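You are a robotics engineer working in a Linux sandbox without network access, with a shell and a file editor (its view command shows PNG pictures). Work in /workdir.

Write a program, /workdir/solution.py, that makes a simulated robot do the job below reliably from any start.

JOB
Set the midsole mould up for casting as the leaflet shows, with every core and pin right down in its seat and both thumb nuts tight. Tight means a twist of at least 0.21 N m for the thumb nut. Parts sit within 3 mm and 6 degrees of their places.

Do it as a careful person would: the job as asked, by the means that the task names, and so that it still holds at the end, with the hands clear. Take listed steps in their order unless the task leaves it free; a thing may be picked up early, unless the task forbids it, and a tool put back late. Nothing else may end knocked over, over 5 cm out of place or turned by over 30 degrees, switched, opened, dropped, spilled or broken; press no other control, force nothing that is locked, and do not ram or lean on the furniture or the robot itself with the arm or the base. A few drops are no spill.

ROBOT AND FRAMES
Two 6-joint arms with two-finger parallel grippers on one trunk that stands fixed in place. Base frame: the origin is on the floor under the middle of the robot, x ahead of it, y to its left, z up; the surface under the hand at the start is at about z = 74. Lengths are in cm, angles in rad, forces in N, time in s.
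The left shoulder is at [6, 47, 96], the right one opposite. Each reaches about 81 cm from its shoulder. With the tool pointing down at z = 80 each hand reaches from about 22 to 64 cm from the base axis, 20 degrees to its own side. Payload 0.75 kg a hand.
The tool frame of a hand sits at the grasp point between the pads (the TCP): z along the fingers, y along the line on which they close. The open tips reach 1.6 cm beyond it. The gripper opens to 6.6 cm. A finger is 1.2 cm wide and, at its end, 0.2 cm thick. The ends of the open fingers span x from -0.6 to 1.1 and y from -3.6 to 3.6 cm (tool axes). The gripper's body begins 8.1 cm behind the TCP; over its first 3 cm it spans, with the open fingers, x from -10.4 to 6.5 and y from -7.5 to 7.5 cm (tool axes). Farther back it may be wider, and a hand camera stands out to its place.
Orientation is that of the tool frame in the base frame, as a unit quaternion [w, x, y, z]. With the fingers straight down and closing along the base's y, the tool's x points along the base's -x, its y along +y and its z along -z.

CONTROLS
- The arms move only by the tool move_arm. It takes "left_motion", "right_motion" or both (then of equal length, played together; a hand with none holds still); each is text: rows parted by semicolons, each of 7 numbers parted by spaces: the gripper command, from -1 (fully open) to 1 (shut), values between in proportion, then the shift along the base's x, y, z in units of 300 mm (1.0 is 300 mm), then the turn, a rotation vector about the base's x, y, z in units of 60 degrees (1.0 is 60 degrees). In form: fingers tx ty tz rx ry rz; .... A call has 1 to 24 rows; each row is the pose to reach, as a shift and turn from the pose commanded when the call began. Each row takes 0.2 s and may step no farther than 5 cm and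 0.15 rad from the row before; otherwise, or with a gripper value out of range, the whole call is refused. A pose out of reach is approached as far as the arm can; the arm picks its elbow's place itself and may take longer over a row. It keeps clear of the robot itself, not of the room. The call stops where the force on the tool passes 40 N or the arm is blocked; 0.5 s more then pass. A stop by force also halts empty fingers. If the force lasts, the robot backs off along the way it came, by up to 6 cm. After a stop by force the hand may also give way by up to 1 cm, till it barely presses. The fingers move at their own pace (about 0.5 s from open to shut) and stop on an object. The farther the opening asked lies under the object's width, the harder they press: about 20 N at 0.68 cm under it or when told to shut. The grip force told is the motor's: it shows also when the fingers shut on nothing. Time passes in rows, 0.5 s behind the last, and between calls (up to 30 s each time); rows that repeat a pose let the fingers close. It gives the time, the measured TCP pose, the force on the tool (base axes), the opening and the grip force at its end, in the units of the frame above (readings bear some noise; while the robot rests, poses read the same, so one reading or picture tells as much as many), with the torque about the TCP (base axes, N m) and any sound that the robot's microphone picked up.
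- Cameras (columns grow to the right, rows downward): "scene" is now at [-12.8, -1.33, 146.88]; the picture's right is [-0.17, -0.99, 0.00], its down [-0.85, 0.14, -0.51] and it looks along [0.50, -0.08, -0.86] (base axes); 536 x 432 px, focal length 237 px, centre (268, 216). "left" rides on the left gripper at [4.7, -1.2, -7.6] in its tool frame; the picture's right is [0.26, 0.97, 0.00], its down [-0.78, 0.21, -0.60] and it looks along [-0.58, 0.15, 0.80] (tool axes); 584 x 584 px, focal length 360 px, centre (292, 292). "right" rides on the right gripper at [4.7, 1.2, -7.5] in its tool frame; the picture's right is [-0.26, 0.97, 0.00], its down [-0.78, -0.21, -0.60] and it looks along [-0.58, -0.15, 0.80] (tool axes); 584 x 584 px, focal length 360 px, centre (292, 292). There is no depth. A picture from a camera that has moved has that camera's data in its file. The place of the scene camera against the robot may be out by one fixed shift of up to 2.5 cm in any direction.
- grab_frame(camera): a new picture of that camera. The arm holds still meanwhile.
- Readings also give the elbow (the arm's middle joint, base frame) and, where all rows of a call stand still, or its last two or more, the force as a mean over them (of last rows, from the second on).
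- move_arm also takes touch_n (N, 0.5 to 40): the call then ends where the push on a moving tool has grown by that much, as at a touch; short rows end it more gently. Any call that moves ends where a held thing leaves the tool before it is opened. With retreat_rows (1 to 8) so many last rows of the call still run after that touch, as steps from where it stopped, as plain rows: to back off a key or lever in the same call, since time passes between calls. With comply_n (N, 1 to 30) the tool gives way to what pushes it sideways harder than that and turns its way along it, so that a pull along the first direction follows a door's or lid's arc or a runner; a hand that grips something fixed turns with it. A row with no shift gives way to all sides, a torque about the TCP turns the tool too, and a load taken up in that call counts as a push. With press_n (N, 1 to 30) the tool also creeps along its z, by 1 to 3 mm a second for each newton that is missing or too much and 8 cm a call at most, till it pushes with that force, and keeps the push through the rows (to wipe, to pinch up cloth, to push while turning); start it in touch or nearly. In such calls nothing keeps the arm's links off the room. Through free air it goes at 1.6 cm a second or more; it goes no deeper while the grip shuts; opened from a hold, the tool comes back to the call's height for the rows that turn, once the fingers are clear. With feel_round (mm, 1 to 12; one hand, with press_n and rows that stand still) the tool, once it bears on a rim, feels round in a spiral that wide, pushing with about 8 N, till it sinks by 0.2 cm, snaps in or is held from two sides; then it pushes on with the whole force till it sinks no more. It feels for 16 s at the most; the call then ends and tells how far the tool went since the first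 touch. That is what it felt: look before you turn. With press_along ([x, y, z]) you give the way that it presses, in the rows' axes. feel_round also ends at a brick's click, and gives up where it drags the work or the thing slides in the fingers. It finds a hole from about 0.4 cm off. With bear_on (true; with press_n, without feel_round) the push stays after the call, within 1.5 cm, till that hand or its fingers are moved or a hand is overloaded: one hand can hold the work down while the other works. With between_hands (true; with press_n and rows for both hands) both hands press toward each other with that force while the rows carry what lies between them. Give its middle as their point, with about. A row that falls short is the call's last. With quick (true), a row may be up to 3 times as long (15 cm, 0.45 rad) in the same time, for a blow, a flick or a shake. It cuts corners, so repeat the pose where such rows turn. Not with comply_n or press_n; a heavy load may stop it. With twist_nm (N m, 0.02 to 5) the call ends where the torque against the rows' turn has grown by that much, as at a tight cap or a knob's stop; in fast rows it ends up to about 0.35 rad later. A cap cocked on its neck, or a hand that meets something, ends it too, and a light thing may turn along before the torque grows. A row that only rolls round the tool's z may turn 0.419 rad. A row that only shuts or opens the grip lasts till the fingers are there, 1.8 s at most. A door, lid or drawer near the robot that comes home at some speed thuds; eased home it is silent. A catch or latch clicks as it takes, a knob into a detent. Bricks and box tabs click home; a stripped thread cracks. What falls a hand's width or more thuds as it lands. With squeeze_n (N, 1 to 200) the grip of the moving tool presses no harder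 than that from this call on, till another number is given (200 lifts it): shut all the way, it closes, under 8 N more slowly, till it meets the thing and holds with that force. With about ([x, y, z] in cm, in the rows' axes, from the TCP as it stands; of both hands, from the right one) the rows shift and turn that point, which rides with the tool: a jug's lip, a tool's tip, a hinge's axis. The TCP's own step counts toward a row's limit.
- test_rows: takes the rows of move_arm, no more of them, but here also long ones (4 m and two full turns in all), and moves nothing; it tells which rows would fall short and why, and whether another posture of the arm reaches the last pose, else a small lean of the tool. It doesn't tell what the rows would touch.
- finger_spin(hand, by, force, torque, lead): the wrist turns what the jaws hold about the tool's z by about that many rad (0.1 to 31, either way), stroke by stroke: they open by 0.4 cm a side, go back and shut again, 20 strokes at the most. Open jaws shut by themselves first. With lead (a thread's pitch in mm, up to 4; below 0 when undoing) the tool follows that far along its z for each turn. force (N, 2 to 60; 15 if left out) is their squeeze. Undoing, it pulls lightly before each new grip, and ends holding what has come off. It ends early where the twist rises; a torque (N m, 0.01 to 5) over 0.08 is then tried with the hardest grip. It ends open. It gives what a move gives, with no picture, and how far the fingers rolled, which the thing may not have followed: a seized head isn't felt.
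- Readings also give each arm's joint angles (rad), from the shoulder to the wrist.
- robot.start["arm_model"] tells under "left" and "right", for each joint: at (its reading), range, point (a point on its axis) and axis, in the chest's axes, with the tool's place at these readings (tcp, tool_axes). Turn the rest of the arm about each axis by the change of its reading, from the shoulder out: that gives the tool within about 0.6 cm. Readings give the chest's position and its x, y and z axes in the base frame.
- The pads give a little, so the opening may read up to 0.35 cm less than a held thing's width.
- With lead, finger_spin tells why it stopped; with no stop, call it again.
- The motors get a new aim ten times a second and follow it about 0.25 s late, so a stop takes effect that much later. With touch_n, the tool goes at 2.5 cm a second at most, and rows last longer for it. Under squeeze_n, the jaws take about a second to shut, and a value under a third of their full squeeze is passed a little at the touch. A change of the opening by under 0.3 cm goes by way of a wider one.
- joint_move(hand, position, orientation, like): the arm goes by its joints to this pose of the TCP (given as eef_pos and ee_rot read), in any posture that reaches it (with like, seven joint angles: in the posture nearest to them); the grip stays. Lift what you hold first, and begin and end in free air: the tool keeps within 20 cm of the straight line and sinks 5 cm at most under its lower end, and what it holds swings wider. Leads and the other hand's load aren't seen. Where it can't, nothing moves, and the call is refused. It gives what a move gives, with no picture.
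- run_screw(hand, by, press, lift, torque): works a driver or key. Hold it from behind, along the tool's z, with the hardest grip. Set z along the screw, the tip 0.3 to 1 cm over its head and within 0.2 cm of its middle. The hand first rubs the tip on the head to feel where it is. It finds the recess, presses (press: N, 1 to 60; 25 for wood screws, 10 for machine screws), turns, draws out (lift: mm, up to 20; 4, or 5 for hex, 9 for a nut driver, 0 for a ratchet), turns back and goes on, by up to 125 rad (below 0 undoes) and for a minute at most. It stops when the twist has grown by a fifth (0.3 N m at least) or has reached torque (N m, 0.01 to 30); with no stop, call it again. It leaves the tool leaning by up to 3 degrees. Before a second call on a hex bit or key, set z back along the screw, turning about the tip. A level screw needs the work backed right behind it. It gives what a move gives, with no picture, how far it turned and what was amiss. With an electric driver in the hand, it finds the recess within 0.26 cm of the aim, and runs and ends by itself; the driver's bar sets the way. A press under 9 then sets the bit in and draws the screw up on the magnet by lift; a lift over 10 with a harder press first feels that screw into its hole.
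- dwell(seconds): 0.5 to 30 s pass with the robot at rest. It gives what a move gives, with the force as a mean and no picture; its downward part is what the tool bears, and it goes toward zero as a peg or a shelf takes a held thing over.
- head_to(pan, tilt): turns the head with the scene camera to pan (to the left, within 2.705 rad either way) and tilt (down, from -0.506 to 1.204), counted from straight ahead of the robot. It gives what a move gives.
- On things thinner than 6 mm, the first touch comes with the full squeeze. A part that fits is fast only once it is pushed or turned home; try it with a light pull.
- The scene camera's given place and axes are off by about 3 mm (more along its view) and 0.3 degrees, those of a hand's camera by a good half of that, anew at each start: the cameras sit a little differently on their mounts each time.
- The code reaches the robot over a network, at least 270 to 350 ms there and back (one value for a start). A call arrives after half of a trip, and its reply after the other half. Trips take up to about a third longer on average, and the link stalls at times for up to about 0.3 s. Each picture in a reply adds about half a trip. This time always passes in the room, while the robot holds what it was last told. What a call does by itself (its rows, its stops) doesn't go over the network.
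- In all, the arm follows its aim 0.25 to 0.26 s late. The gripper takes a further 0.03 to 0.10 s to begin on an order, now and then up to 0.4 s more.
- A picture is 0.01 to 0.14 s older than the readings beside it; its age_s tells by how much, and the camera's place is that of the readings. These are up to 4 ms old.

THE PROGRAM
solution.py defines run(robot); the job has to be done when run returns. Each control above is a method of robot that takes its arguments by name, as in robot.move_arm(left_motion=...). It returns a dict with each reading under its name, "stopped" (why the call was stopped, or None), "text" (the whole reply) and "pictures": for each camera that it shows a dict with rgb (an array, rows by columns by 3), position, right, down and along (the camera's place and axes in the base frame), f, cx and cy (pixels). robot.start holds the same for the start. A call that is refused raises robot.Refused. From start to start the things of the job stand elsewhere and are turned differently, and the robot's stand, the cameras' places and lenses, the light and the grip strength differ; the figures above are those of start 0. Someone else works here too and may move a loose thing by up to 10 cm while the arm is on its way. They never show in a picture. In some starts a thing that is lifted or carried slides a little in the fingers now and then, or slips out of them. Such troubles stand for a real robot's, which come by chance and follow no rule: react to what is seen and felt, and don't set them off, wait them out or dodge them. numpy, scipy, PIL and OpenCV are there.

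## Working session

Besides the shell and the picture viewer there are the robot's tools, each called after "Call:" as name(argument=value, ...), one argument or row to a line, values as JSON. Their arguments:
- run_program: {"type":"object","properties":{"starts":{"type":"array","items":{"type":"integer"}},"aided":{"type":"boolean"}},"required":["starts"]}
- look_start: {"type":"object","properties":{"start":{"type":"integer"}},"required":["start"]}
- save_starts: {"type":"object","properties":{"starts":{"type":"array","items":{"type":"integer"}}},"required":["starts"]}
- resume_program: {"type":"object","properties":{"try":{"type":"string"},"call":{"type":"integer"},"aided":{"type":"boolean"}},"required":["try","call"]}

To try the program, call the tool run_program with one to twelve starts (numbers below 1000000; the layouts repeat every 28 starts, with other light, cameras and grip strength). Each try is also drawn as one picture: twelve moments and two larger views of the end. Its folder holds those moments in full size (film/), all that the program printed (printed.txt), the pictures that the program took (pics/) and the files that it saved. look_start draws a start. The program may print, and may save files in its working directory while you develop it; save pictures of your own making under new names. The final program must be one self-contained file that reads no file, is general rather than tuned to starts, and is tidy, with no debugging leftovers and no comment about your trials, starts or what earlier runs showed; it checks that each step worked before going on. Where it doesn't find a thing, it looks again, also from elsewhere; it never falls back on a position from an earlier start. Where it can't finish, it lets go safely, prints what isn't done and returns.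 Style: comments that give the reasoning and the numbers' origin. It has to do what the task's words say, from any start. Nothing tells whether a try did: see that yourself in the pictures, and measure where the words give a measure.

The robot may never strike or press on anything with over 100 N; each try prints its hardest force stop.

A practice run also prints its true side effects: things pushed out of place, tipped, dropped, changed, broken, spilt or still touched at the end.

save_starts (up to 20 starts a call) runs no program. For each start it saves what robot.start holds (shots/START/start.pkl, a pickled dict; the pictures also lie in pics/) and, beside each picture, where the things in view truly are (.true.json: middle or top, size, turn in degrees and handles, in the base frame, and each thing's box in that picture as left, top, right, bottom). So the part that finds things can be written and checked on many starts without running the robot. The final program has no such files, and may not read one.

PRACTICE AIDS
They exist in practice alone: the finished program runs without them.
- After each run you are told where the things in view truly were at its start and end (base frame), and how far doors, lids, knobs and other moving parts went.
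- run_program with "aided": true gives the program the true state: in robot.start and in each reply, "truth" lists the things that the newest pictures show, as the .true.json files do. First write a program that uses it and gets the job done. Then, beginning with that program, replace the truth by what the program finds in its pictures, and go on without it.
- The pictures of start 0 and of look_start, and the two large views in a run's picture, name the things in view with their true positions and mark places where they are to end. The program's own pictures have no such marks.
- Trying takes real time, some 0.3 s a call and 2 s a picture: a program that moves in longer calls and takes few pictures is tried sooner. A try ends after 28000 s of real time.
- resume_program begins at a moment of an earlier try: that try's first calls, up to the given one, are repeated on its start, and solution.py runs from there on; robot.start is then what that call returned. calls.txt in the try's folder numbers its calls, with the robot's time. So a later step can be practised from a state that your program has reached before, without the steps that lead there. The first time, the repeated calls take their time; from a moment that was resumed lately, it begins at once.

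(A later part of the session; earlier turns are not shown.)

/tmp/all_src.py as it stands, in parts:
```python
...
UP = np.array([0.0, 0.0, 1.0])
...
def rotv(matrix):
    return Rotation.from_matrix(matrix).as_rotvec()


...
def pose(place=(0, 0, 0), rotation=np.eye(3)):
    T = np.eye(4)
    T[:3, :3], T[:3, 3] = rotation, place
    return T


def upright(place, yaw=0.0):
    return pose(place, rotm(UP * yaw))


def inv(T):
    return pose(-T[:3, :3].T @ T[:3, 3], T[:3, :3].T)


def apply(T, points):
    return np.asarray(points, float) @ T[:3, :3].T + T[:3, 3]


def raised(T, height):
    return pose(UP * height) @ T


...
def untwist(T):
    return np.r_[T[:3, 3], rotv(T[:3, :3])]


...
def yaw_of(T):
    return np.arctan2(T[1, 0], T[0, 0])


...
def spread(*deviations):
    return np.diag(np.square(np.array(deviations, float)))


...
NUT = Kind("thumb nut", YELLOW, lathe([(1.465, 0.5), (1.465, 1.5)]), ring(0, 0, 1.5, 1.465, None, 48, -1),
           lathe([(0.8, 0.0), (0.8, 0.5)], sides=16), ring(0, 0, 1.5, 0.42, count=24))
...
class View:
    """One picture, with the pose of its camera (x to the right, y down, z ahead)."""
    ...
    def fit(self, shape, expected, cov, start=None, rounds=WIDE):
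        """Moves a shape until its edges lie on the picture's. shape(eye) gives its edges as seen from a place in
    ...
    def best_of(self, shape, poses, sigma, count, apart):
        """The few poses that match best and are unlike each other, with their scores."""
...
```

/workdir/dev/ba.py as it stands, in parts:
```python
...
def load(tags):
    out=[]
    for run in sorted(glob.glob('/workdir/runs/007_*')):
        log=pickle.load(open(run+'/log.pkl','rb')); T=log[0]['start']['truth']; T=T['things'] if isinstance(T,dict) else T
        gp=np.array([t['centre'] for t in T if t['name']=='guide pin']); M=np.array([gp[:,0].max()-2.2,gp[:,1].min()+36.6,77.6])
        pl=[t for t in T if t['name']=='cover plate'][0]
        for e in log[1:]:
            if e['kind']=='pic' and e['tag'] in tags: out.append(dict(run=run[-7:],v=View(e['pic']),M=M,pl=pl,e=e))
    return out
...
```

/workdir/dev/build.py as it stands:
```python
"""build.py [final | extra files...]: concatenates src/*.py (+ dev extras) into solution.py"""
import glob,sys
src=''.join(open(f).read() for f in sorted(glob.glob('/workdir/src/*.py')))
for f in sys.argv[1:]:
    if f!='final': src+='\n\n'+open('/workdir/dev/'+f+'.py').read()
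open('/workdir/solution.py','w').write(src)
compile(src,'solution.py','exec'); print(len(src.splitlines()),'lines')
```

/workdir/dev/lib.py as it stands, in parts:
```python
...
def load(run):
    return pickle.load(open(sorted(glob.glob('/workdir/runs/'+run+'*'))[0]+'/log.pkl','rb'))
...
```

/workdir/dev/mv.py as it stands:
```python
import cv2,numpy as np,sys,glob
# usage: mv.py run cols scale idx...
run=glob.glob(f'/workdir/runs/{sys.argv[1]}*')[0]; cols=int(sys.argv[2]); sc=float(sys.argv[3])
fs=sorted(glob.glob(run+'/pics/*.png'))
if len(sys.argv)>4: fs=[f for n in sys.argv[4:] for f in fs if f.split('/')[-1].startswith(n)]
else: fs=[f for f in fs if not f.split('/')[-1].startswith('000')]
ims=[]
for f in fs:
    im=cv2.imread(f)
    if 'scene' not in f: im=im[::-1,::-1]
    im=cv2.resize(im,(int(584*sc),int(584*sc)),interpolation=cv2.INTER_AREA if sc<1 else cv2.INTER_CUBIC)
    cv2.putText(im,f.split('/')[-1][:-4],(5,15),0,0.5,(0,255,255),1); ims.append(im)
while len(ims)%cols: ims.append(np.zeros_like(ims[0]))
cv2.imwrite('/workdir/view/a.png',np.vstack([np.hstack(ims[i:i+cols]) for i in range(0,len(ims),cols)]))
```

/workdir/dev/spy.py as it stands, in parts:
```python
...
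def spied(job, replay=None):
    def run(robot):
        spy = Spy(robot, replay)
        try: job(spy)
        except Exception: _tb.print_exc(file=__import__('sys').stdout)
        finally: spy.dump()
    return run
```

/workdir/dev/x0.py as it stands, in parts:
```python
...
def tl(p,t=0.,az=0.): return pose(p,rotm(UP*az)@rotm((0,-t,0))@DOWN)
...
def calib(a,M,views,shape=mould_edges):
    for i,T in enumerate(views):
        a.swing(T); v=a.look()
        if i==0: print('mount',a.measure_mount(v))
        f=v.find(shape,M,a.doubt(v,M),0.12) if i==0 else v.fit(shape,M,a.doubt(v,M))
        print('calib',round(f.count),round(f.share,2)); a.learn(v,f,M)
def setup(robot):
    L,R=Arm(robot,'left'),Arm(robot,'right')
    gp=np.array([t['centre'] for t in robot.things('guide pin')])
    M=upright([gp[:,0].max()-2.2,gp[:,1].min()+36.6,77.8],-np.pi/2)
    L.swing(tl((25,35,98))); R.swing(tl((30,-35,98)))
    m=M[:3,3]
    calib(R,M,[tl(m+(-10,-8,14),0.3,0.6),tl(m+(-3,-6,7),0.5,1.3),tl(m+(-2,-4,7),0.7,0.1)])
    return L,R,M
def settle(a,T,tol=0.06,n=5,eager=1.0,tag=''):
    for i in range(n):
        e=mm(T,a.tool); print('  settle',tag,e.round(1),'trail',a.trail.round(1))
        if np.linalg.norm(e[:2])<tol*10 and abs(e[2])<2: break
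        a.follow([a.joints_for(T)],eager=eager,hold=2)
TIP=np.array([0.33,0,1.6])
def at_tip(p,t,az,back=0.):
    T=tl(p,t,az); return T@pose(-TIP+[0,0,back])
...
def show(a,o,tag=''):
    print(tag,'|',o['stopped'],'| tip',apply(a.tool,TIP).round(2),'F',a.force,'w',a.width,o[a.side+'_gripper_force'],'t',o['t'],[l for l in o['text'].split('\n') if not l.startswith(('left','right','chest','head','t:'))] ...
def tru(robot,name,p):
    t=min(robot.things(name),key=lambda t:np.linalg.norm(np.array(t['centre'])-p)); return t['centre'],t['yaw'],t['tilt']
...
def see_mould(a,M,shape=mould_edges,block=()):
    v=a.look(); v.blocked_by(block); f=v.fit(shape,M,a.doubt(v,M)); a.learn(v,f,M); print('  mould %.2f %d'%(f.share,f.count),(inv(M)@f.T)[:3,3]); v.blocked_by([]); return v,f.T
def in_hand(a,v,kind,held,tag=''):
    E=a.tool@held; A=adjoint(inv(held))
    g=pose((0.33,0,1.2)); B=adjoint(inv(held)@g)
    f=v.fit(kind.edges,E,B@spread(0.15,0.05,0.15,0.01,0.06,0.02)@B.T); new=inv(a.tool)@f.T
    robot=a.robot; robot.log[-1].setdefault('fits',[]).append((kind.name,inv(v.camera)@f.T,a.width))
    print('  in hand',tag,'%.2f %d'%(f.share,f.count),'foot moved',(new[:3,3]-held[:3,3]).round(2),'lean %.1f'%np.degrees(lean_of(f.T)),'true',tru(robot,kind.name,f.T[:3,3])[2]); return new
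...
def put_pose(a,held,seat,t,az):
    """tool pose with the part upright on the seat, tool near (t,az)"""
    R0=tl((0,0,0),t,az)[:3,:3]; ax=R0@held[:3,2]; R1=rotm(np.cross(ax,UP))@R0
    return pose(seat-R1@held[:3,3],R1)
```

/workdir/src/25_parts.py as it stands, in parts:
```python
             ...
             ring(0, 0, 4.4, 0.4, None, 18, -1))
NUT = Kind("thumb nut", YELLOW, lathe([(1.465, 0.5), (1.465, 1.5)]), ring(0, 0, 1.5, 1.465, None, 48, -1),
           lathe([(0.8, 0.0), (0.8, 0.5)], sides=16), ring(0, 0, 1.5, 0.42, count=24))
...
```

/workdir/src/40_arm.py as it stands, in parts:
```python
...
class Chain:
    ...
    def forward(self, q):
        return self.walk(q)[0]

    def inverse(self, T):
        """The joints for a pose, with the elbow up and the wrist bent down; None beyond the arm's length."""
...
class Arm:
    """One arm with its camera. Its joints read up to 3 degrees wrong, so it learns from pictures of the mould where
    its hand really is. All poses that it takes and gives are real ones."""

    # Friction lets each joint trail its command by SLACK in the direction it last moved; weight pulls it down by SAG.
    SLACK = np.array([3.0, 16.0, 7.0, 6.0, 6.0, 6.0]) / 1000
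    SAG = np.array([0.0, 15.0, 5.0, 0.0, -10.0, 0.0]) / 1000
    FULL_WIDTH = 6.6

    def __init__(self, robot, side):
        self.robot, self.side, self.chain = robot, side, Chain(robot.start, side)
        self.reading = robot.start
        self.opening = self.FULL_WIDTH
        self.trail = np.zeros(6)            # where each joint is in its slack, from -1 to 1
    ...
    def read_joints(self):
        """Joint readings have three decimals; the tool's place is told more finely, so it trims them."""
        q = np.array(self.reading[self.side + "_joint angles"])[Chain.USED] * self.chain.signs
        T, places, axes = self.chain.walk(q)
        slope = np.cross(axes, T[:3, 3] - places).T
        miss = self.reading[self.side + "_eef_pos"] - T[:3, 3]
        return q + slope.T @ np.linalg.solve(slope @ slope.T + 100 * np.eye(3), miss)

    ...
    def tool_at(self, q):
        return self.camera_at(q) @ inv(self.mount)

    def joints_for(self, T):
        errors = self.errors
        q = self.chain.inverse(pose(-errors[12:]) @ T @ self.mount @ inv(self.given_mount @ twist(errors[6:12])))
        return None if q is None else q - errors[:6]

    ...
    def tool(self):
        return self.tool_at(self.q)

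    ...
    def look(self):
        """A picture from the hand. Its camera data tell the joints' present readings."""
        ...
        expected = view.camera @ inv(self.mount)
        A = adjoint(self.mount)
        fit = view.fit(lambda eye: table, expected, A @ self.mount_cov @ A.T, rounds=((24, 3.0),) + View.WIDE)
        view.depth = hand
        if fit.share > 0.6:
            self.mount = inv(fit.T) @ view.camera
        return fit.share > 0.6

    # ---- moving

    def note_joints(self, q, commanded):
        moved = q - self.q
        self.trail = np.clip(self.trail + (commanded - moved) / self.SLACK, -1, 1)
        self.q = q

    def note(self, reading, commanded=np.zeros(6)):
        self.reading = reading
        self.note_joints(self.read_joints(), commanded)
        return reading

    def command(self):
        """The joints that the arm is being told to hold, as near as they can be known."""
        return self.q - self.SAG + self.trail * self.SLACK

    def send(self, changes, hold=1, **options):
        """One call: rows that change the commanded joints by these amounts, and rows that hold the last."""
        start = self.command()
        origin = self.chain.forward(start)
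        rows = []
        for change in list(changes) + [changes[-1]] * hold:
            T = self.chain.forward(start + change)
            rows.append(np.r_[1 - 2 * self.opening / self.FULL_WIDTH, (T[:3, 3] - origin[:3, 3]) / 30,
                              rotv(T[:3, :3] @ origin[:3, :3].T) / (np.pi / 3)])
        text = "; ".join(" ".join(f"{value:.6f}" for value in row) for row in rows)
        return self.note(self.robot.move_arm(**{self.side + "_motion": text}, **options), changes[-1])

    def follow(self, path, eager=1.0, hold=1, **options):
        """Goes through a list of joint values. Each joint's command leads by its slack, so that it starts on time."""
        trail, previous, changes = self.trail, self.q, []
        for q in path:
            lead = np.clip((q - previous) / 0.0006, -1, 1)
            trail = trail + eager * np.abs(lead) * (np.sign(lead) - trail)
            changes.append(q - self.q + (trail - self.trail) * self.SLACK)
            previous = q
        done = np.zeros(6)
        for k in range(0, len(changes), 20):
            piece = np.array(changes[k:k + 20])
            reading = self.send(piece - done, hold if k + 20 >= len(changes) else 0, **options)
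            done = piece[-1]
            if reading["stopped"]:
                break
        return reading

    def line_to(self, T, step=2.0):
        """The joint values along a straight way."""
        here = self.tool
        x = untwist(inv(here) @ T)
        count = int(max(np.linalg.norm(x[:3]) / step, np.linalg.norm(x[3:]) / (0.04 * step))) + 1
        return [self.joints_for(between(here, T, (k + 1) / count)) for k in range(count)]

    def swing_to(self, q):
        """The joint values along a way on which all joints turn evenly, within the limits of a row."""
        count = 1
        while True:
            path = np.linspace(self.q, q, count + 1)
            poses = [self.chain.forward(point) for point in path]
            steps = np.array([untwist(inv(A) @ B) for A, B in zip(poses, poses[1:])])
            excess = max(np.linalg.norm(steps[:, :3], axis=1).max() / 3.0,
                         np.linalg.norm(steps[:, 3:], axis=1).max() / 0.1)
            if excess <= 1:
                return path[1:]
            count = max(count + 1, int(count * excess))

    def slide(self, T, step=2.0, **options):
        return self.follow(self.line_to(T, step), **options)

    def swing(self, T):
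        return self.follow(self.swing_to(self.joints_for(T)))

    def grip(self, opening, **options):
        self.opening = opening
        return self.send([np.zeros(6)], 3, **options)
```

```bash
cd /workdir
python3 - <<'EOF'
s=open('/workdir/src/40_arm.py').read()
a=s.index('    # ---- moving')
s=s[:a]+'''    # ---- moving

    def note_joints(self, q, commanded):
        moved = q - self.q
        trail = np.clip(self.trail + (commanded - moved) / self.SLACK, -1, 1)
        self.trail = np.where((np.abs(moved) > 0.006) & (moved * commanded > 0), np.sign(moved), trail)
        self.q = q

    def note(self, reading, commanded=np.zeros(6)):
        self.reading = reading
        self.note_joints(self.read_joints(), commanded)
        return reading

    def command(self):
        """The joints that the arm is being told to hold, as near as they can be known."""
        return self.q - self.SAG + self.trail * self.SLACK

    def send(self, changes, hold=1, **options):
        """One call: rows that change the commanded joints by these amounts, and rows that hold the last."""
        start = self.command()
        origin = self.chain.forward(start)
        rows = []
        for change in list(changes) + [changes[-1]] * hold:
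            T = self.chain.forward(start + change)
            rows.append(np.r_[1 - 2 * self.opening / self.FULL_WIDTH, (T[:3, 3] - origin[:3, 3]) / 30,
                              rotv(T[:3, :3] @ origin[:3, :3].T) / (np.pi / 3)])
        text = "; ".join(" ".join(f"{value:.6f}" for value in row) for row in rows)
        return self.note(self.robot.move_arm(**{self.side + "_motion": text}, **options), changes[-1])

    def follow(self, path, hold=1, **options):
        """Goes through a list of joint values. Each joint's command leads by its slack, so that it starts on time."""
        trail, previous, changes = self.trail, self.q, []
        for q in path:
            lead = np.clip((q - previous) / 0.002, -1, 1)
            trail = trail + np.abs(lead) * (np.sign(lead) - trail)
            changes.append(q - self.q + (trail - self.trail) * self.SLACK)
            previous = q
        done = np.zeros(6)
        for k in range(0, len(changes), 20):
            piece = np.array(changes[k:k + 20])
            reading = self.send(piece - done, hold if k + 20 >= len(changes) else 0, **options)
            done = piece[-1]
            if reading["stopped"]:
                break
        return reading

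    def shift(self, point, goal, step=0.5, **options):
        """Takes a point that rides with the tool straight to a goal. The robot follows small turns only to about
        half a degree, so these rows don't turn; they are found by playing the joints' slack through beforehand."""
        start, q = self.command(), self.q
        origin, here = self.chain.forward(start), apply(self.tool, point)
        lead = self.q + self.trail * self.SLACK - start
        count = min(int(np.linalg.norm(goal - here) / step) + 1, 20)
        offset, changes = np.zeros(3), []
        for mark in np.linspace(here, goal, count + 1)[1:]:
            aim, reached = start + (changes[-1] if changes else 0), q
            for _ in range(25):
                miss = mark - apply(self.tool_at(reached), point)
                further = self.chain.inverse(pose(offset + 0.8 * miss) @ origin)
                if np.linalg.norm(miss) < 0.01 or further is None:
                    break
                offset, aim = offset + 0.8 * miss, further
                reached = np.clip(q, aim + lead - self.SLACK, aim + lead + self.SLACK)
            q = reached
            changes.append(aim - start)
        return self.send(changes, 2, **options)

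    def settle(self, point, goal, tolerance=0.04, tries=5):
        """Corrects until the point is over the goal. The shoulder's friction allows less care in height."""
        for _ in range(tries):
            miss = goal - apply(self.tool, point)
            if np.linalg.norm(miss[:2]) < tolerance and abs(miss[2]) < 0.15:
                break
            self.shift(point, goal - UP * np.clip(miss[2], -0.08, 0.08))
        return np.linalg.norm((goal - apply(self.tool, point))[:2])

'''+s[s.index('    def line_to'):]
s=s.replace("SLACK = np.array([3.0, 16.0, 7.0, 6.0, 6.0, 6.0])","SLACK = np.array([3.0, 16.0, 7.0, 5.0, 5.0, 6.0])")
open('/workdir/src/40_arm.py','w').write(s)
s=open('/workdir/dev/x0.py').read()
a=s.index('def settle'); b=s.index('TIP=')
s=s[:a]+s[b:]
s=s.replace("gp[:,0].max()-2.2","gp[:,0].max()-2.7")
s+='''
def fine(a,pt,goal,tag=''):
    a.shift(pt,goal); e=[(apply(a.tool,pt)-goal)*10]
    for i in range(4):
        n=a.robot.n; a.settle(pt,goal,tries=1)
        if a.robot.n==n: break
        e.append((apply(a.tool,pt)-goal)*10)
    print('  fine',tag,*[x.round(1) for x in e])
def truth0(robot,name):
    st=robot.log[0]['out']['truth']; st=st['things'] if isinstance(st,dict) else st
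    return [t for t in st if t['name']==name]
def see(a,kind,E,tag=''):
    v=a.look(); f=v.fit(kind.edges,E,spread(0.5,0.5,0.05,0.003,0.003,0.2 if kind.period else 0.01),rounds=((24,3),)+View.WIDE)
    robot=a.robot; robot.log[-1].setdefault('fits',[]).append((kind.name,inv(v.camera)@f.T,a.width))
    print('  see',kind.name,tag,'%.2f %d'%(f.share,f.count),f.T[:3,3],'yaw %.1f'%np.degrees(yaw_of(f.T)),tru(robot,kind.name,f.T[:3,3])); return f.T
'''
open('/workdir/dev/x0.py','w').write(s)
EOF
cat > dev/x6.py <<'EOF'
def job(robot):
    L,R,M=setup(robot); m=M[:3,3]
    t=truth0(robot,'cover plate')[0]; E=upright((*t['centre'][:2],74.8),np.radians(t['yaw'])); print(t)
    grip=np.array([-1.8,0,0.7]); tilt=0.3
    G=at_tip(apply(E,grip),tilt,yaw_of(E)+np.pi/2); print(R.joints_for(G))
    R.opening=4; R.swing(raised(G,10)); R.slide(raised(G,4),hold=2); v=R.look(); f=v.fit(plate_edges,E,spread(.5,.5,.1,.005,.005,.03),rounds=((24,3),)+View.WIDE); E=f.T; print('plate',f.share,E[:3,3])
    G=at_tip(apply(E,grip),tilt,yaw_of(E)+np.pi/2); fine(R,TIP,apply(G,TIP),'handle'); show(R,R.grip(0),'grip'); held=inv(R.tool)@E
    def plate_in_hand(held,tag):
        v=R.look(); f=v.fit(plate_edges,R.tool@held,spread(.3,.3,.3,.08,.08,.03),rounds=((24,3),)+View.WIDE)
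        print(tag,'%.2f %d'%(f.share,f.count),'moved',untwist(inv(R.tool@held)@f.T),'tilt deg',np.degrees(f.T[2,:2]),'z',f.T[2,3],tru(robot,'cover plate',m)); return inv(R.tool)@f.T
    show(R,R.slide(raised(G,2),step=0.5),'lift'); held=plate_in_hand(held,'lifted'); show(R,R.slide(raised(G,9),step=1),'lift'); held=plate_in_hand(held,'high')
    seat=M@pose((0,0,0.8)); P=seat@inv(held); print(R.joints_for(P))
    R.slide(raised(P,5.5),step=1.5); held=plate_in_hand(held,'over'); P=seat@inv(held); R.slide(raised(P,3),step=1,hold=2); held=plate_in_hand(held,'lower')
    print('pose err',untwist(inv(seat)@R.tool@held)); fine(R,held[:3,3],seat[:3,3]+(0,0,2.4),'plate'); print('pose err',untwist(inv(seat)@R.tool@held))
    show(R,R.shift(held[:3,3],seat[:3,3]-(0,0,0.3),0.25),'down'); print('pose err',untwist(inv(seat)@R.tool@held)); plate_in_hand(held,'down')
    show(R,R.grip(4),'open'); R.slide(raised(R.tool,8)); see_mould(R,seat,plate_edges); print(tru(robot,'cover plate',m)); R.swing(tl((30,-35,98)))
    calib(L,seat,[tl(m+(-10,8,14),0.3,-0.6),tl(m+(-3,9,8),0.5,-1.3),tl(m+(-2,7,8),0.7,-0.1)],plate_edges)
    t=truth0(robot,'thumb nut')[0]; E=upright((*t['centre'][:2],74)); az=np.arctan2(E[1,3]-47,E[0,3]-6)
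    G=at_tip(E[:3,3]+(0,0,0.6),0,az); L.opening=5; L.swing(raised(G,9)); L.slide(raised(G,3),hold=2); E=see(L,NUT,E)
    fine(L,TIP-(0.33,0,0),E[:3,3]+(0,0,0.55),'nut'); show(L,L.grip(0),'grip'); held=inv(L.tool)@E
    L.slide(raised(G,10)); held=in_hand(L,L.look(),NUT,held); stud=apply(seat,(-11.6,0,0))
    P=put_pose(L,held,stud,0,-0.8); print(L.joints_for(P)); L.swing(raised(P,6)); L.slide(raised(P,2.6),hold=2); v,S=see_mould(L,seat,plate_edges); stud=apply(S,(-11.6,0,0)); held=in_hand(L,v,NUT,held)
    fine(L,held[:3,3],stud+(0,0,1.5),'stud'); show(L,L.shift(held[:3,3],stud+(0,0,0.0),0.15),'down'); print('foot',apply(L.tool@held,(0,0,0))-stud); in_hand(L,L.look(),NUT,held); print(tru(robot,'thumb nut',stud))
    for i in range(6):
        show(L,L.note(robot.finger_spin(hand='left',by=6.28,force=15,torque=0.25,lead=1.25)),'spin'); L.look(); print(tru(robot,'thumb nut',stud),L.reading['left_ft_torque'])
    L.opening=5; L.grip(5); L.slide(raised(L.tool,6)); L.look()
run=spied(job)
EOF
python3 dev/build.py spy x0 x6; python3 -c "
import json
for n in (20,24,25): print(n,[(t['name'],t['centre'],t['yaw']) for t in json.load(open(f'shots/{n}/pics/000_scene.true.json'))['things'] if t['name'] in('cover plate','thumb nut')])"
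```

```text
979 lines
20 [('cover plate', [29.2, -0.3, 75.6], -86.0), ('thumb nut', [49.8, 15.8, 74.7], 45.0), ('thumb nut', [55.6, 15.4, 74.7], 91.0)]
24 [('cover plate', [28.4, 9.2, 75.6], -85.0), ('thumb nut', [51.9, 14.6, 74.7], 161.0), ('thumb nut', [49.6, 22.6, 74.7], 149.0)]
25 [('cover plate', [28.3, 0.3, 75.6], -88.0), ('thumb nut', [43.6, 23.5, 74.7], 23.0), ('thumb nut', [56.9, 21.4, 74.7], 6.0)]
```

Call:
run_program(
  starts=[20],
  aided=true,
)

```text
start 20: the program ran to its end; ended at 155 s after 75 calls; force stops 0; side effects: none; picture: runs/016_start20/film.png
truly, at the start (base frame, cm): core pin middle [46.2, -28.4, 76.0], turned -90.0 degrees; core pin middle [41.8, -32.2, 76.0], turned -90.0 degrees; core pin middle [41.8, -36.0, 76.0], turned -90.0 degrees; sprue bush middle [41.7, -50.7, 75.1], turned -112.0 degrees; guide pin middle [41.8, -43.6, 77.0], turned -90.0 degrees; guide pin middle [46.2, -43.6, 77.0], turned -90.0 degrees; heel core middle [30.5, -27.5, 75.1], turned -63.0 degrees; ball core middle [29.2, -33.3, 75.1], turned -169.0 degrees; arch core middle [33.6, -38.4, 74.6], turned -91.0 degrees; cover plate middle [29.2, -0.3, 75.6], turned -86.0 degrees; thumb nut middle [49.8, 15.8, 74.7], turned 45.0 degrees; thumb nut middle [55.6, 15.4, 74.7], turned 91.0 degrees; leaflet middle [65.6, -10.0, 87.3], turned -96.0 degrees
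truly, at the end (base frame, cm): core pin middle [39.5, -24.0, 74.6], turned 43.0 degrees; core pin middle [41.8, -32.2, 76.0], turned -90.0 degrees; core pin middle [46.2, -32.2, 76.0], turned -90.0 degrees; core pin middle [41.8, -36.0, 76.0], turned -90.0 degrees; core pin middle [46.2, -36.0, 76.0], turned -90.0 degrees; sprue bush middle [41.7, -50.7, 75.1], turned -112.0 degrees; guide pin middle [46.2, -39.8, 77.0], turned -90.0 degrees; guide pin middle [41.8, -43.6, 77.0], turned -90.0 degrees; guide pin middle [46.2, -43.6, 77.0], turned -90.0 degrees; heel core middle [30.5, -27.5, 75.1], turned -63.0 degrees; ball core middle [29.2, -33.3, 75.1], turned -169.0 degrees; arch core middle [33.6, -38.4, 74.6], turned -91.0 degrees; cover plate middle [43.6, -6.9, 79.4], turned -90.0 degrees; thumb nut middle [41.9, 3.2, 80.0], turned -174.0 degrees; thumb nut middle [55.6, 15.4, 74.7], turned 91.0 degrees; leaflet middle [65.6, -10.0, 87.3], turned -96.0 degrees
d [-0.     0.013 -0.011  0.005  0.    -0.   ] tilt deg [ 0.347 -0.043] z 78.63932508524188 ([43.6, -6.9, 79.5], -90.0, 0)
open | None | tip [43.79 -5.01 79.21] F [ 3.5  3.1 -0.1] w 3.95 0.1 t 59.9 []
  mould 0.97 262 [-0.065  0.045 -0.043]
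([43.6, -6.9, 79.4], -90.0, 0)
mount True
calib 295 0.93
calib 326 0.89
calib 158 0.89
  see thumb nut  0.95 82 [49.935 15.564 74.043] yaw 0.0 ([49.8, 15.8, 74.7], 45.0, 0)
  fine nut [ 0.2 -0.1 -2.3] [-0.1 -0.1  0.6]
grip | None | tip [49.58 15.62 74.71] F [-3.   1.6 -0.3] w 2.69 29.5 t 90.8 []
  in hand  0.11 7 foot moved [-0.13  0.01 -0.11] lean 1.7 true 1
[-0.867  0.984  0.828  0.064  1.381 -0.043]
  mould 0.75 88 [0.016 0.039 0.001]
  in hand  0.20 14 foot moved [-0.09 -0.01 -0.02] lean 0.3 true 1
  fine stud [ 0.2  1.2 -1. ] [ 0.3 -0.7 -0.8] [-0.4  2.8 -0.1] [ 2.3  0.1 -2.9] [ 1.7 -2.3  3. ]
down | None | tip [43.12  4.63 80.33] F [ 2.3 -3.4 12.9] w 2.69 29.8 t 109.0 []
foot [ 0.06  -0.235  1.183]
  in hand  0.81 58 foot moved [-0.09 -0.11  0.05] lean 1.5 true 2
([43.5, 4.4, 80.5], 24.0, 2)
spin | the grip shut on nothing | tip [43.87  4.29 80.18] F [-2.5  2.3  1.1] w 0.0 23.3 t 136.5 ['fingers rolled: 2.985', 'strokes: 3', 'stopped: the grip shut on nothing']
([41.9, 3.2, 80.0], -174.0, 90) [-0.09, -0.02, 0.03]
spin | the jaws are shut, and hold nothing | tip [43.87  4.29 80.16] F [-3.2  3.1  0.7] w 0.0 24.1 t 139.4 ['fingers rolled: 0.0', 'strokes: 0', 'stopped: the jaws are shut, and hold nothing']
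([41.9, 3.2, 80.0], -174.0, 90) [-0.06, 0.02, -0.01]
spin | the jaws are shut, and hold nothing | tip [43.87  4.3  80.14] F [-1.8  2.2  0. ] w 0.0 23.2 t 142.2 ['fingers rolled: 0.0', 'strokes: 0', 'stopped: the jaws are shut, and hold nothing']
([41.9, 3.2, 80.0], -174.0, 90) [-0.04, 0.02, 0.02]
spin | the jaws are shut, and hold nothing | tip [43.84  4.32 80.1 ] F [-1.2  2.   0.6] w 0.0 23.3 t 145.1 ['fingers rolled: 0.0', 'strokes: 0', 'stopped: the jaws are shut, and hold nothing']
([41.9, 3.2, 80.0], -174.0, 90) [0.01, 0.02, 0.02]
spin | the jaws are shut, and hold nothing | tip [43.84  4.32 80.08] F [-1.   1.9 -0.3] w 0.0 23.7 t 148.0 ['fingers rolled: 0.0', 'strokes: 0', 'stopped: the jaws are shut, and hold nothing']
([41.9, 3.2, 80.0], -174.0, 90) [-0.06, 0.01, 0.02]
spin | the jaws are shut, and hold nothing | tip [43.83  4.33 80.06] F [-1.2  1.4  0.7] w 0.0 23.8 t 150.8 ['fingers rolled: 0.0', 'strokes: 0', 'stopped: the jaws are shut, and hold nothing']
([41.9, 3.2, 80.0], -174.0, 90) [-0.04, 0.02, -0.01]
```

```bash
cd /workdir; cat runs/016*/printed.txt | cut -c1-330 | head -32
```

```text
mount True
calib 293 0.99
calib 329 1.0
calib 194 0.93
{'name': 'cover plate', 'centre': [29.2, -0.3, 75.6], 'size': [26.4, 10.4, 3.2], 'yaw': -86.0, 'tilt': 0, 'foot_top_z': [74.0, 77.2]}
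[ 1.224  0.788  1.365 -0.301  0.868  1.299]
plate 0.9915254237288136 [29.319 -0.287 74.713]
  fine handle [-1.1 -2.3 -0.2] [ 0.  -0.8 -2. ] [-1.   1.1 -0.2] [-0.6 -0.2  0. ] [ 0.5  0.4 -0.8]
grip | None | tip [29.29  1.64 75.31] F [-2.9 -8.3  1.6] w 1.36 30.5 t 34.0 []
lift | None | tip [28.86  1.06 76.29] F [ 3.5  7.6 -9.5] w 1.36 30.2 t 36.0 []
lifted 0.96 118 moved [-0.14   0.017 -0.024  0.007  0.006 -0.003] tilt deg [ 0.242 -0.378] z 75.71708020632768 ([28.9, -0.7, 76.6], -86.0, 1)
lift | None | tip [29.28  1.67 84.36] F [ 0.9  3.6 -9.5] w 1.36 29.8 t 39.5 []
high 0.93 114 moved [-0.001 -0.009  0.006 -0.002  0.     0.   ] tilt deg [-0.893  0.065] z 83.78689174791229 ([29.3, -0.1, 84.6], -86.0, 1)
[ 0.917  0.769  1.259 -0.245  0.935  1.004]
over 0.81 99 moved [-0.001 -0.001 -0.001  0.001 -0.001 -0.001] tilt deg [-0.279 -0.151] z 84.2469955247687 ([43.5, -7.1, 85.1], -90.0, 0)
lower 0.90 110 moved [ 0.001  0.001 -0.002  0.001 -0.     0.   ] tilt deg [ 0.018 -0.215] z 81.61710045315168 ([43.3, -7.1, 82.4], -90.0, 0)
pose err [ 0.114 -0.221  3.017 -0.004 -0.    -0.006]
  fine plate [-0.1  1.1  2.1] [0.3 1.2 1. ] [-0.3 -1.4 -0.3] [-0.3 -1.  -2. ] [-0.1 -0.5 -1.6]
pose err [ 0.054 -0.008  2.235 -0.01  -0.014 -0.005]
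down | None | tip [43.71 -5.13 79.24] F [-0.2 -0.3 -0.2] w 1.36 30.3 t 57.5 []
pose err [-0.084  0.098  0.044 -0.006 -0.007 -0.001]
down 0.94 115 moved [-0.     0.013 -0.011  0.005  0.    -0.   ] tilt deg [ 0.347 -0.043] z 78.63932508524188 ([43.6, -6.9, 79.5], -90.0, 0)
open | None | tip [43.79 -5.01 79.21] F [ 3.5  3.1 -0.1] w 3.95 0.1 t 59.9 []
  mould 0.97 262 [-0.065  0.045 -0.043]
([43.6, -6.9, 79.4], -90.0, 0)
mount True
calib 295 0.93
calib 326 0.89
calib 158 0.89
  see thumb nut  0.95 82 [49.935 15.564 74.043] yaw 0.0 ([49.8, 15.8, 74.7], 45.0, 0)
  fine nut [ 0.2 -0.1 -2.3] [-0.1 -0.1  0.6]
grip | None | tip [49.58 15.62 74.71] F [-3.   1.6 -0.3] w 2.69 29.5 t 90.8 []
```

```bash
cd /workdir; ls runs/016*/pics | grep png | tr '\n' ' '; python3 - <<'EOF'
import glob,subprocess
fs=sorted(f.split('/')[-1][:3] for f in glob.glob('/workdir/runs/016*/pics/*left.png'))[4:9]
fr=sorted(f.split('/')[-1][:3] for f in glob.glob('/workdir/runs/016*/pics/*right.png'))
subprocess.run(['python3','/workdir/dev/mv.py','016','4','0.8']+[fr[4],fr[6],fr[9]]+fs)
EOF
```

```text
000_left.png 000_right.png 000_scene.png 005_right.png 008_right.png 010_right.png 014_right.png 024_right.png 027_right.png 029_right.png 032_right.png 041_right.png 044_right.png 048_left.png 051_left.png 053_left.png 058_left.png 064_left.png 068_left.png 077_left.png 080_left.png 082_left.png 084_left.png 087_left.png 089_left.png 091_left.png 095_left.png 
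```

View /workdir/view/a.png

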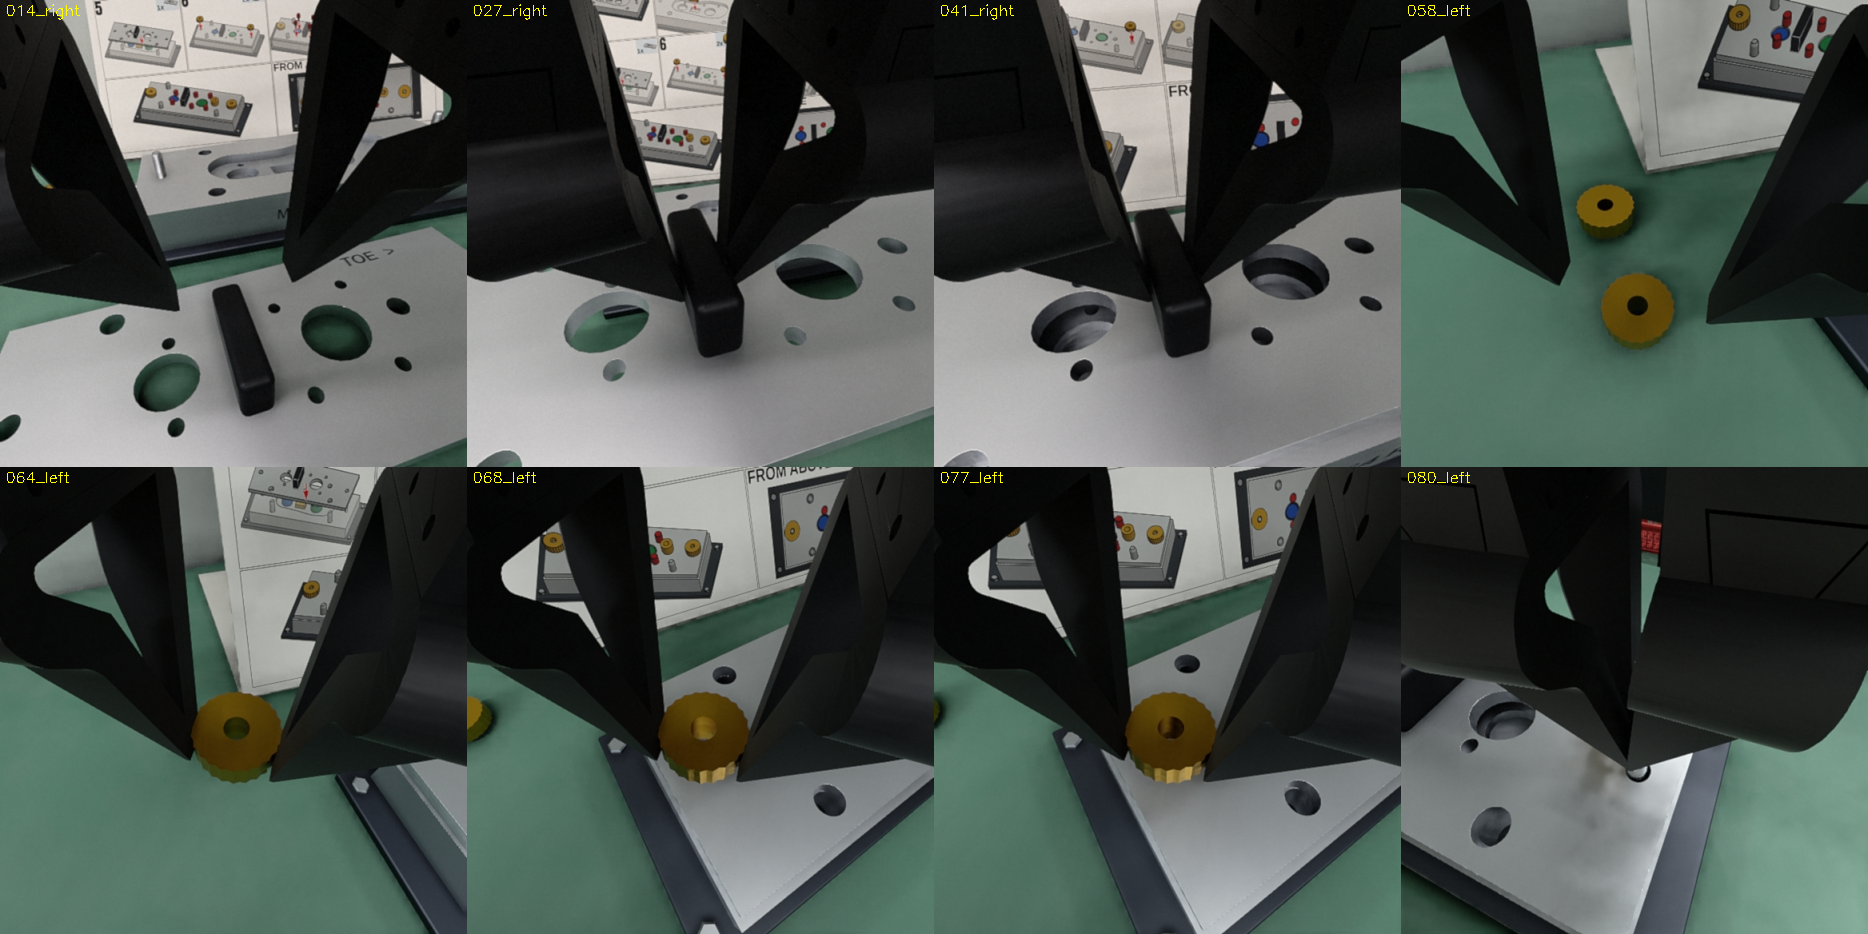

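```bash
cd /workdir; python3 - <<'EOF'
s=open('/workdir/dev/x0.py').read()
s=s.replace("f=v.fit(kind.edges,E,B@spread(0.15,0.05,0.15,0.01,0.06,0.02)@B.T); new=inv(a.tool)@f.T",
"C=B@spread(0.3,0.08,0.3,0.01,0.06,0.02)@B.T\n    st=v.best_of(kind.edges,[a.tool@pose((x,y,z))@held for x in np.arange(-.6,.61,.1) for y in (-.1,0,.1) for z in np.arange(-.6,.61,.15)],2.0,3,0.2)\n    f=max((v.fit(kind.edges,E,C,T,View.WIDE[1:]) for T in [E]+[T for T,_ in st]),key=lambda f:f.count); new=inv(a.tool)@f.T")
open('/workdir/dev/x0.py','w').write(s)
s=open('/workdir/dev/x6.py').read()
a=s.index("    fine(L,held[:3,3],stud+(0,0,1.5)")
s=s[:a]+'''    fine(L,held[:3,3],stud+(0,0,1.7),'stud'); show(L,L.shift(held[:3,3],stud+(0,0,0.4),0.15),'down'); print('foot',apply(L.tool@held,(0,0,0))-stud); in_hand(L,L.look(),NUT,held); print(tru(robot,'thumb nut',stud))
    for i in range(4):
        T=L.tool; c=apply(T@held,(0,0,1)); path=[L.joints_for(pose(c)@upright((0,0,0),-0.1*k-0.1)@pose(-c)@T) for k in range(6)]
        show(L,L.follow(path),'turn'); L.look(); print('foot',apply(L.tool@held,(0,0,0))-stud,tru(robot,'thumb nut',stud),L.reading['left_ft_torque'])
    for i in range(6):
        show(L,L.note(robot.finger_spin(hand='left',by=6.28,force=15,torque=0.25,lead=1.25)),'spin'); L.look(); print(tru(robot,'thumb nut',stud),L.reading['left_ft_torque'])
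        if L.width<1: break
    L.opening=5; L.grip(5); L.slide(raised(L.tool,6)); L.look()
run=spied(job,('016',REPLAY))
'''
open('/workdir/dev/x6.py','w').write(s)
import pickle
log=pickle.load(open('/workdir/runs/016_start20/log.pkl','rb'))
print([(i,e['name'][0],e['kw'].get('camera','')[:1]) for i,e in enumerate(log)][38:58])
EOF
sed -n 44,52p runs/016*/calls.txt
```

```text
[(38, 'g', 'l'), (39, 'm', ''), (40, 'g', 'l'), (41, 'm', ''), (42, 'g', 'l'), (43, 'm', ''), (44, 'm', ''), (45, 'g', 'l'), (46, 'm', ''), (47, 'm', ''), (48, 'm', ''), (49, 'm', ''), (50, 'g', 'l'), (51, 'm', ''), (52, 'm', ''), (53, 'g', 'l'), (54, 'm', ''), (55, 'm', ''), (56, 'm', ''), (57, 'm', '')]
44 84.3 s move_arm
45 84.6 s grab_frame
46 87.5 s move_arm
47 88.9 s move_arm
48 90.8 s move_arm
49 92.8 s move_arm
50 93.1 s grab_frame
51 95.4 s move_arm
52 97.1 s move_arm
```

```bash
cd /workdir; sed -i 's/REPLAY/50/' dev/x6.py; python3 dev/build.py spy x0 x6
```

```text
985 lines
```

Call:
resume_program(
  try="016_start20",
  call=50,
  aided=true,
)

```text
start 20: the program ran to its end; ended at 333 s after 29 calls; force stops 0; side effects: none; picture: runs/017_start20/film.png
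truly, at the start (base frame, cm): core pin middle [46.2, -28.4, 76.0], turned -90.0 degrees; core pin middle [41.8, -32.2, 76.0], turned -90.0 degrees; core pin middle [41.8, -36.0, 76.0], turned -90.0 degrees; sprue bush middle [41.7, -50.7, 75.1], turned -112.0 degrees; guide pin middle [41.8, -43.6, 77.0], turned -90.0 degrees; guide pin middle [46.2, -43.6, 77.0], turned -90.0 degrees; heel core middle [30.5, -27.5, 75.1], turned -63.0 degrees; ball core middle [29.2, -33.3, 75.1], turned -169.0 degrees; arch core middle [33.6, -38.4, 74.6], turned -91.0 degrees; cover plate middle [29.2, -0.3, 75.6], turned -86.0 degrees; thumb nut middle [49.8, 15.8, 74.7], turned 45.0 degrees; thumb nut middle [55.6, 15.4, 74.7], turned 91.0 degrees; leaflet middle [65.6, -10.0, 87.3], turned -96.0 degrees
truly, at the end (base frame, cm): core pin middle [39.5, -24.0, 74.6], turned 43.0 degrees; core pin middle [41.8, -32.2, 76.0], turned -90.0 degrees; core pin middle [46.2, -32.2, 76.0], turned -90.0 degrees; core pin middle [41.8, -36.0, 76.0], turned -90.0 degrees; core pin middle [46.2, -36.0, 76.0], turned -90.0 degrees; sprue bush middle [41.7, -50.7, 75.1], turned -112.0 degrees; guide pin middle [46.2, -39.8, 77.0], turned -90.0 degrees; guide pin middle [41.8, -43.6, 77.0], turned -90.0 degrees; guide pin middle [46.2, -43.6, 77.0], turned -90.0 degrees; heel core middle [30.5, -27.5, 75.1], turned -63.0 degrees; ball core middle [29.2, -33.3, 75.1], turned -169.0 degrees; arch core middle [33.6, -38.4, 74.6], turned -91.0 degrees; cover plate middle [43.6, -7.1, 79.4], turned -90.0 degrees; thumb nut middle [43.5, 4.6, 79.8], turned -52.0 degrees; leaflet middle [65.6, -10.0, 87.3], turned -96.0 degrees
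  3.1 -0.1] w 3.95 0.1 t 59.9 []
  mould 0.97 262 [-0.065  0.045 -0.043]
([43.6, -6.9, 79.4], -90.0, 0)
mount True
calib 295 0.93
calib 326 0.89
calib 158 0.89
  see thumb nut  0.95 82 [49.935 15.564 74.043] yaw 0.0 ([49.8, 15.8, 74.7], 45.0, 0)
  fine nut [ 0.2 -0.1 -2.3] [-0.1 -0.1  0.6]
grip | None | tip [49.58 15.62 74.71] F [-3.   1.6 -0.3] w 2.69 29.5 t 90.8 []
  in hand  0.95 67 foot moved [-0.28 -0.14 -0.14] lean 1.0 true 1
[-0.864  0.962  0.873  0.064  1.346 -0.041]
  mould 0.73 84 [0.02  0.034 0.008]
  in hand  0.71 50 foot moved [ 0.01 -0.01  0.01] lean 0.3 true 1
  fine stud [ 0.2  1.  -0.6] [ 0.4  0.5 -0.2] [ 0.7  0.  -0. ] [-0.7  1.9 -0. ] [ 1.9 -2.5 -1.8]
down | None | tip [43.09  4.91 79.92] F [ 8.6 -9.1  4.8] w 2.69 29.5 t 110.8 []
foot [-0.039 -0.089  0.77 ]
  in hand  0.92 67 foot moved [-0.01 -0.   -0.  ] lean 0.8 true 0
([43.5, 4.6, 80.1], 24.0, 0)
turn | None | tip [43.41  5.04 79.89] F [  9.9 -11.6   4. ] w 2.69 29.5 t 113.8 []
foot [-0.129 -0.042  0.73 ] ([43.5, 4.6, 80.1], -10.0, 0) [0.0, 0.32, 0.09]
turn | None | tip [43.77  4.99 79.9 ] F [ 10.  -12.3   2.1] w 2.69 30.2 t 116.5 []
foot [-0.116 -0.006  0.706] ([43.5, 4.6, 80.1], -45.0, 0) [0.02, 0.1, 0.07]
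turn | None | tip [44.01  4.71 79.86] F [ 13.3 -16.    0.3] w 2.69 29.9 t 119.4 []
foot [-0.083  0.002  0.691] ([43.5, 4.6, 80.1], -79.0, 0) [0.23, 0.21, 0.11]
turn | None | tip [44.07  4.34 79.86] F [ 5.3 -5.7 -1.4] w 2.69 30.0 t 122.1 []
foot [-0.06  -0.012  0.669] ([43.5, 4.6, 80.1], -114.0, 0) [0.07, 0.04, 0.07]
spin | None | tip [43.66  4.39 79.14] F [ 3.7 -2.9  0.1] w 6.61 0.1 t 184.4 ['fingers rolled: 6.283', 'strokes: 5']
([43.5, 4.6, 79.9], -124.0, 0) [0.08, 0.16, 0.01]
spin | the force on the tool changed by as much as was asked; the commanded pose is now the measured one | tip [43.88  4.62 78.55] F [1.  0.5 0.7] w 6.61 0.1 t 243.8 ['stopped: the force on the tool changed by as much as was asked; the commanded pose is now the measured one', 'fingers rolled: 3.316', 'strokes: 2']
([43.5, 4.6, 79.9], 46.0, 0) [-0.27, -0.16, -0.03]
spin | the grip shut on nothing | tip [44.79  3.   79.05] F [-2.9  3.6  0.4] w 1.85 14.2 t 293.9 ['fingers rolled: 2.391', 'strokes: 3', 'stopped: the grip shut on nothing']
([43.5, 4.6, 79.8], -48.0, 0) [-0.08, -0.12, -0.04]
spin | the grip shut on nothing | tip [45.47  3.09 78.76] F [ 2.  -1.9 -2.3] w 0.91 15.8 t 328.7 ['fingers rolled: 0.017', 'strokes: 1', 'stopped: the grip shut on nothing']
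([43.5, 4.6, 79.8], -49.0, 0) [-0.02, 0.0, 0.07]
```

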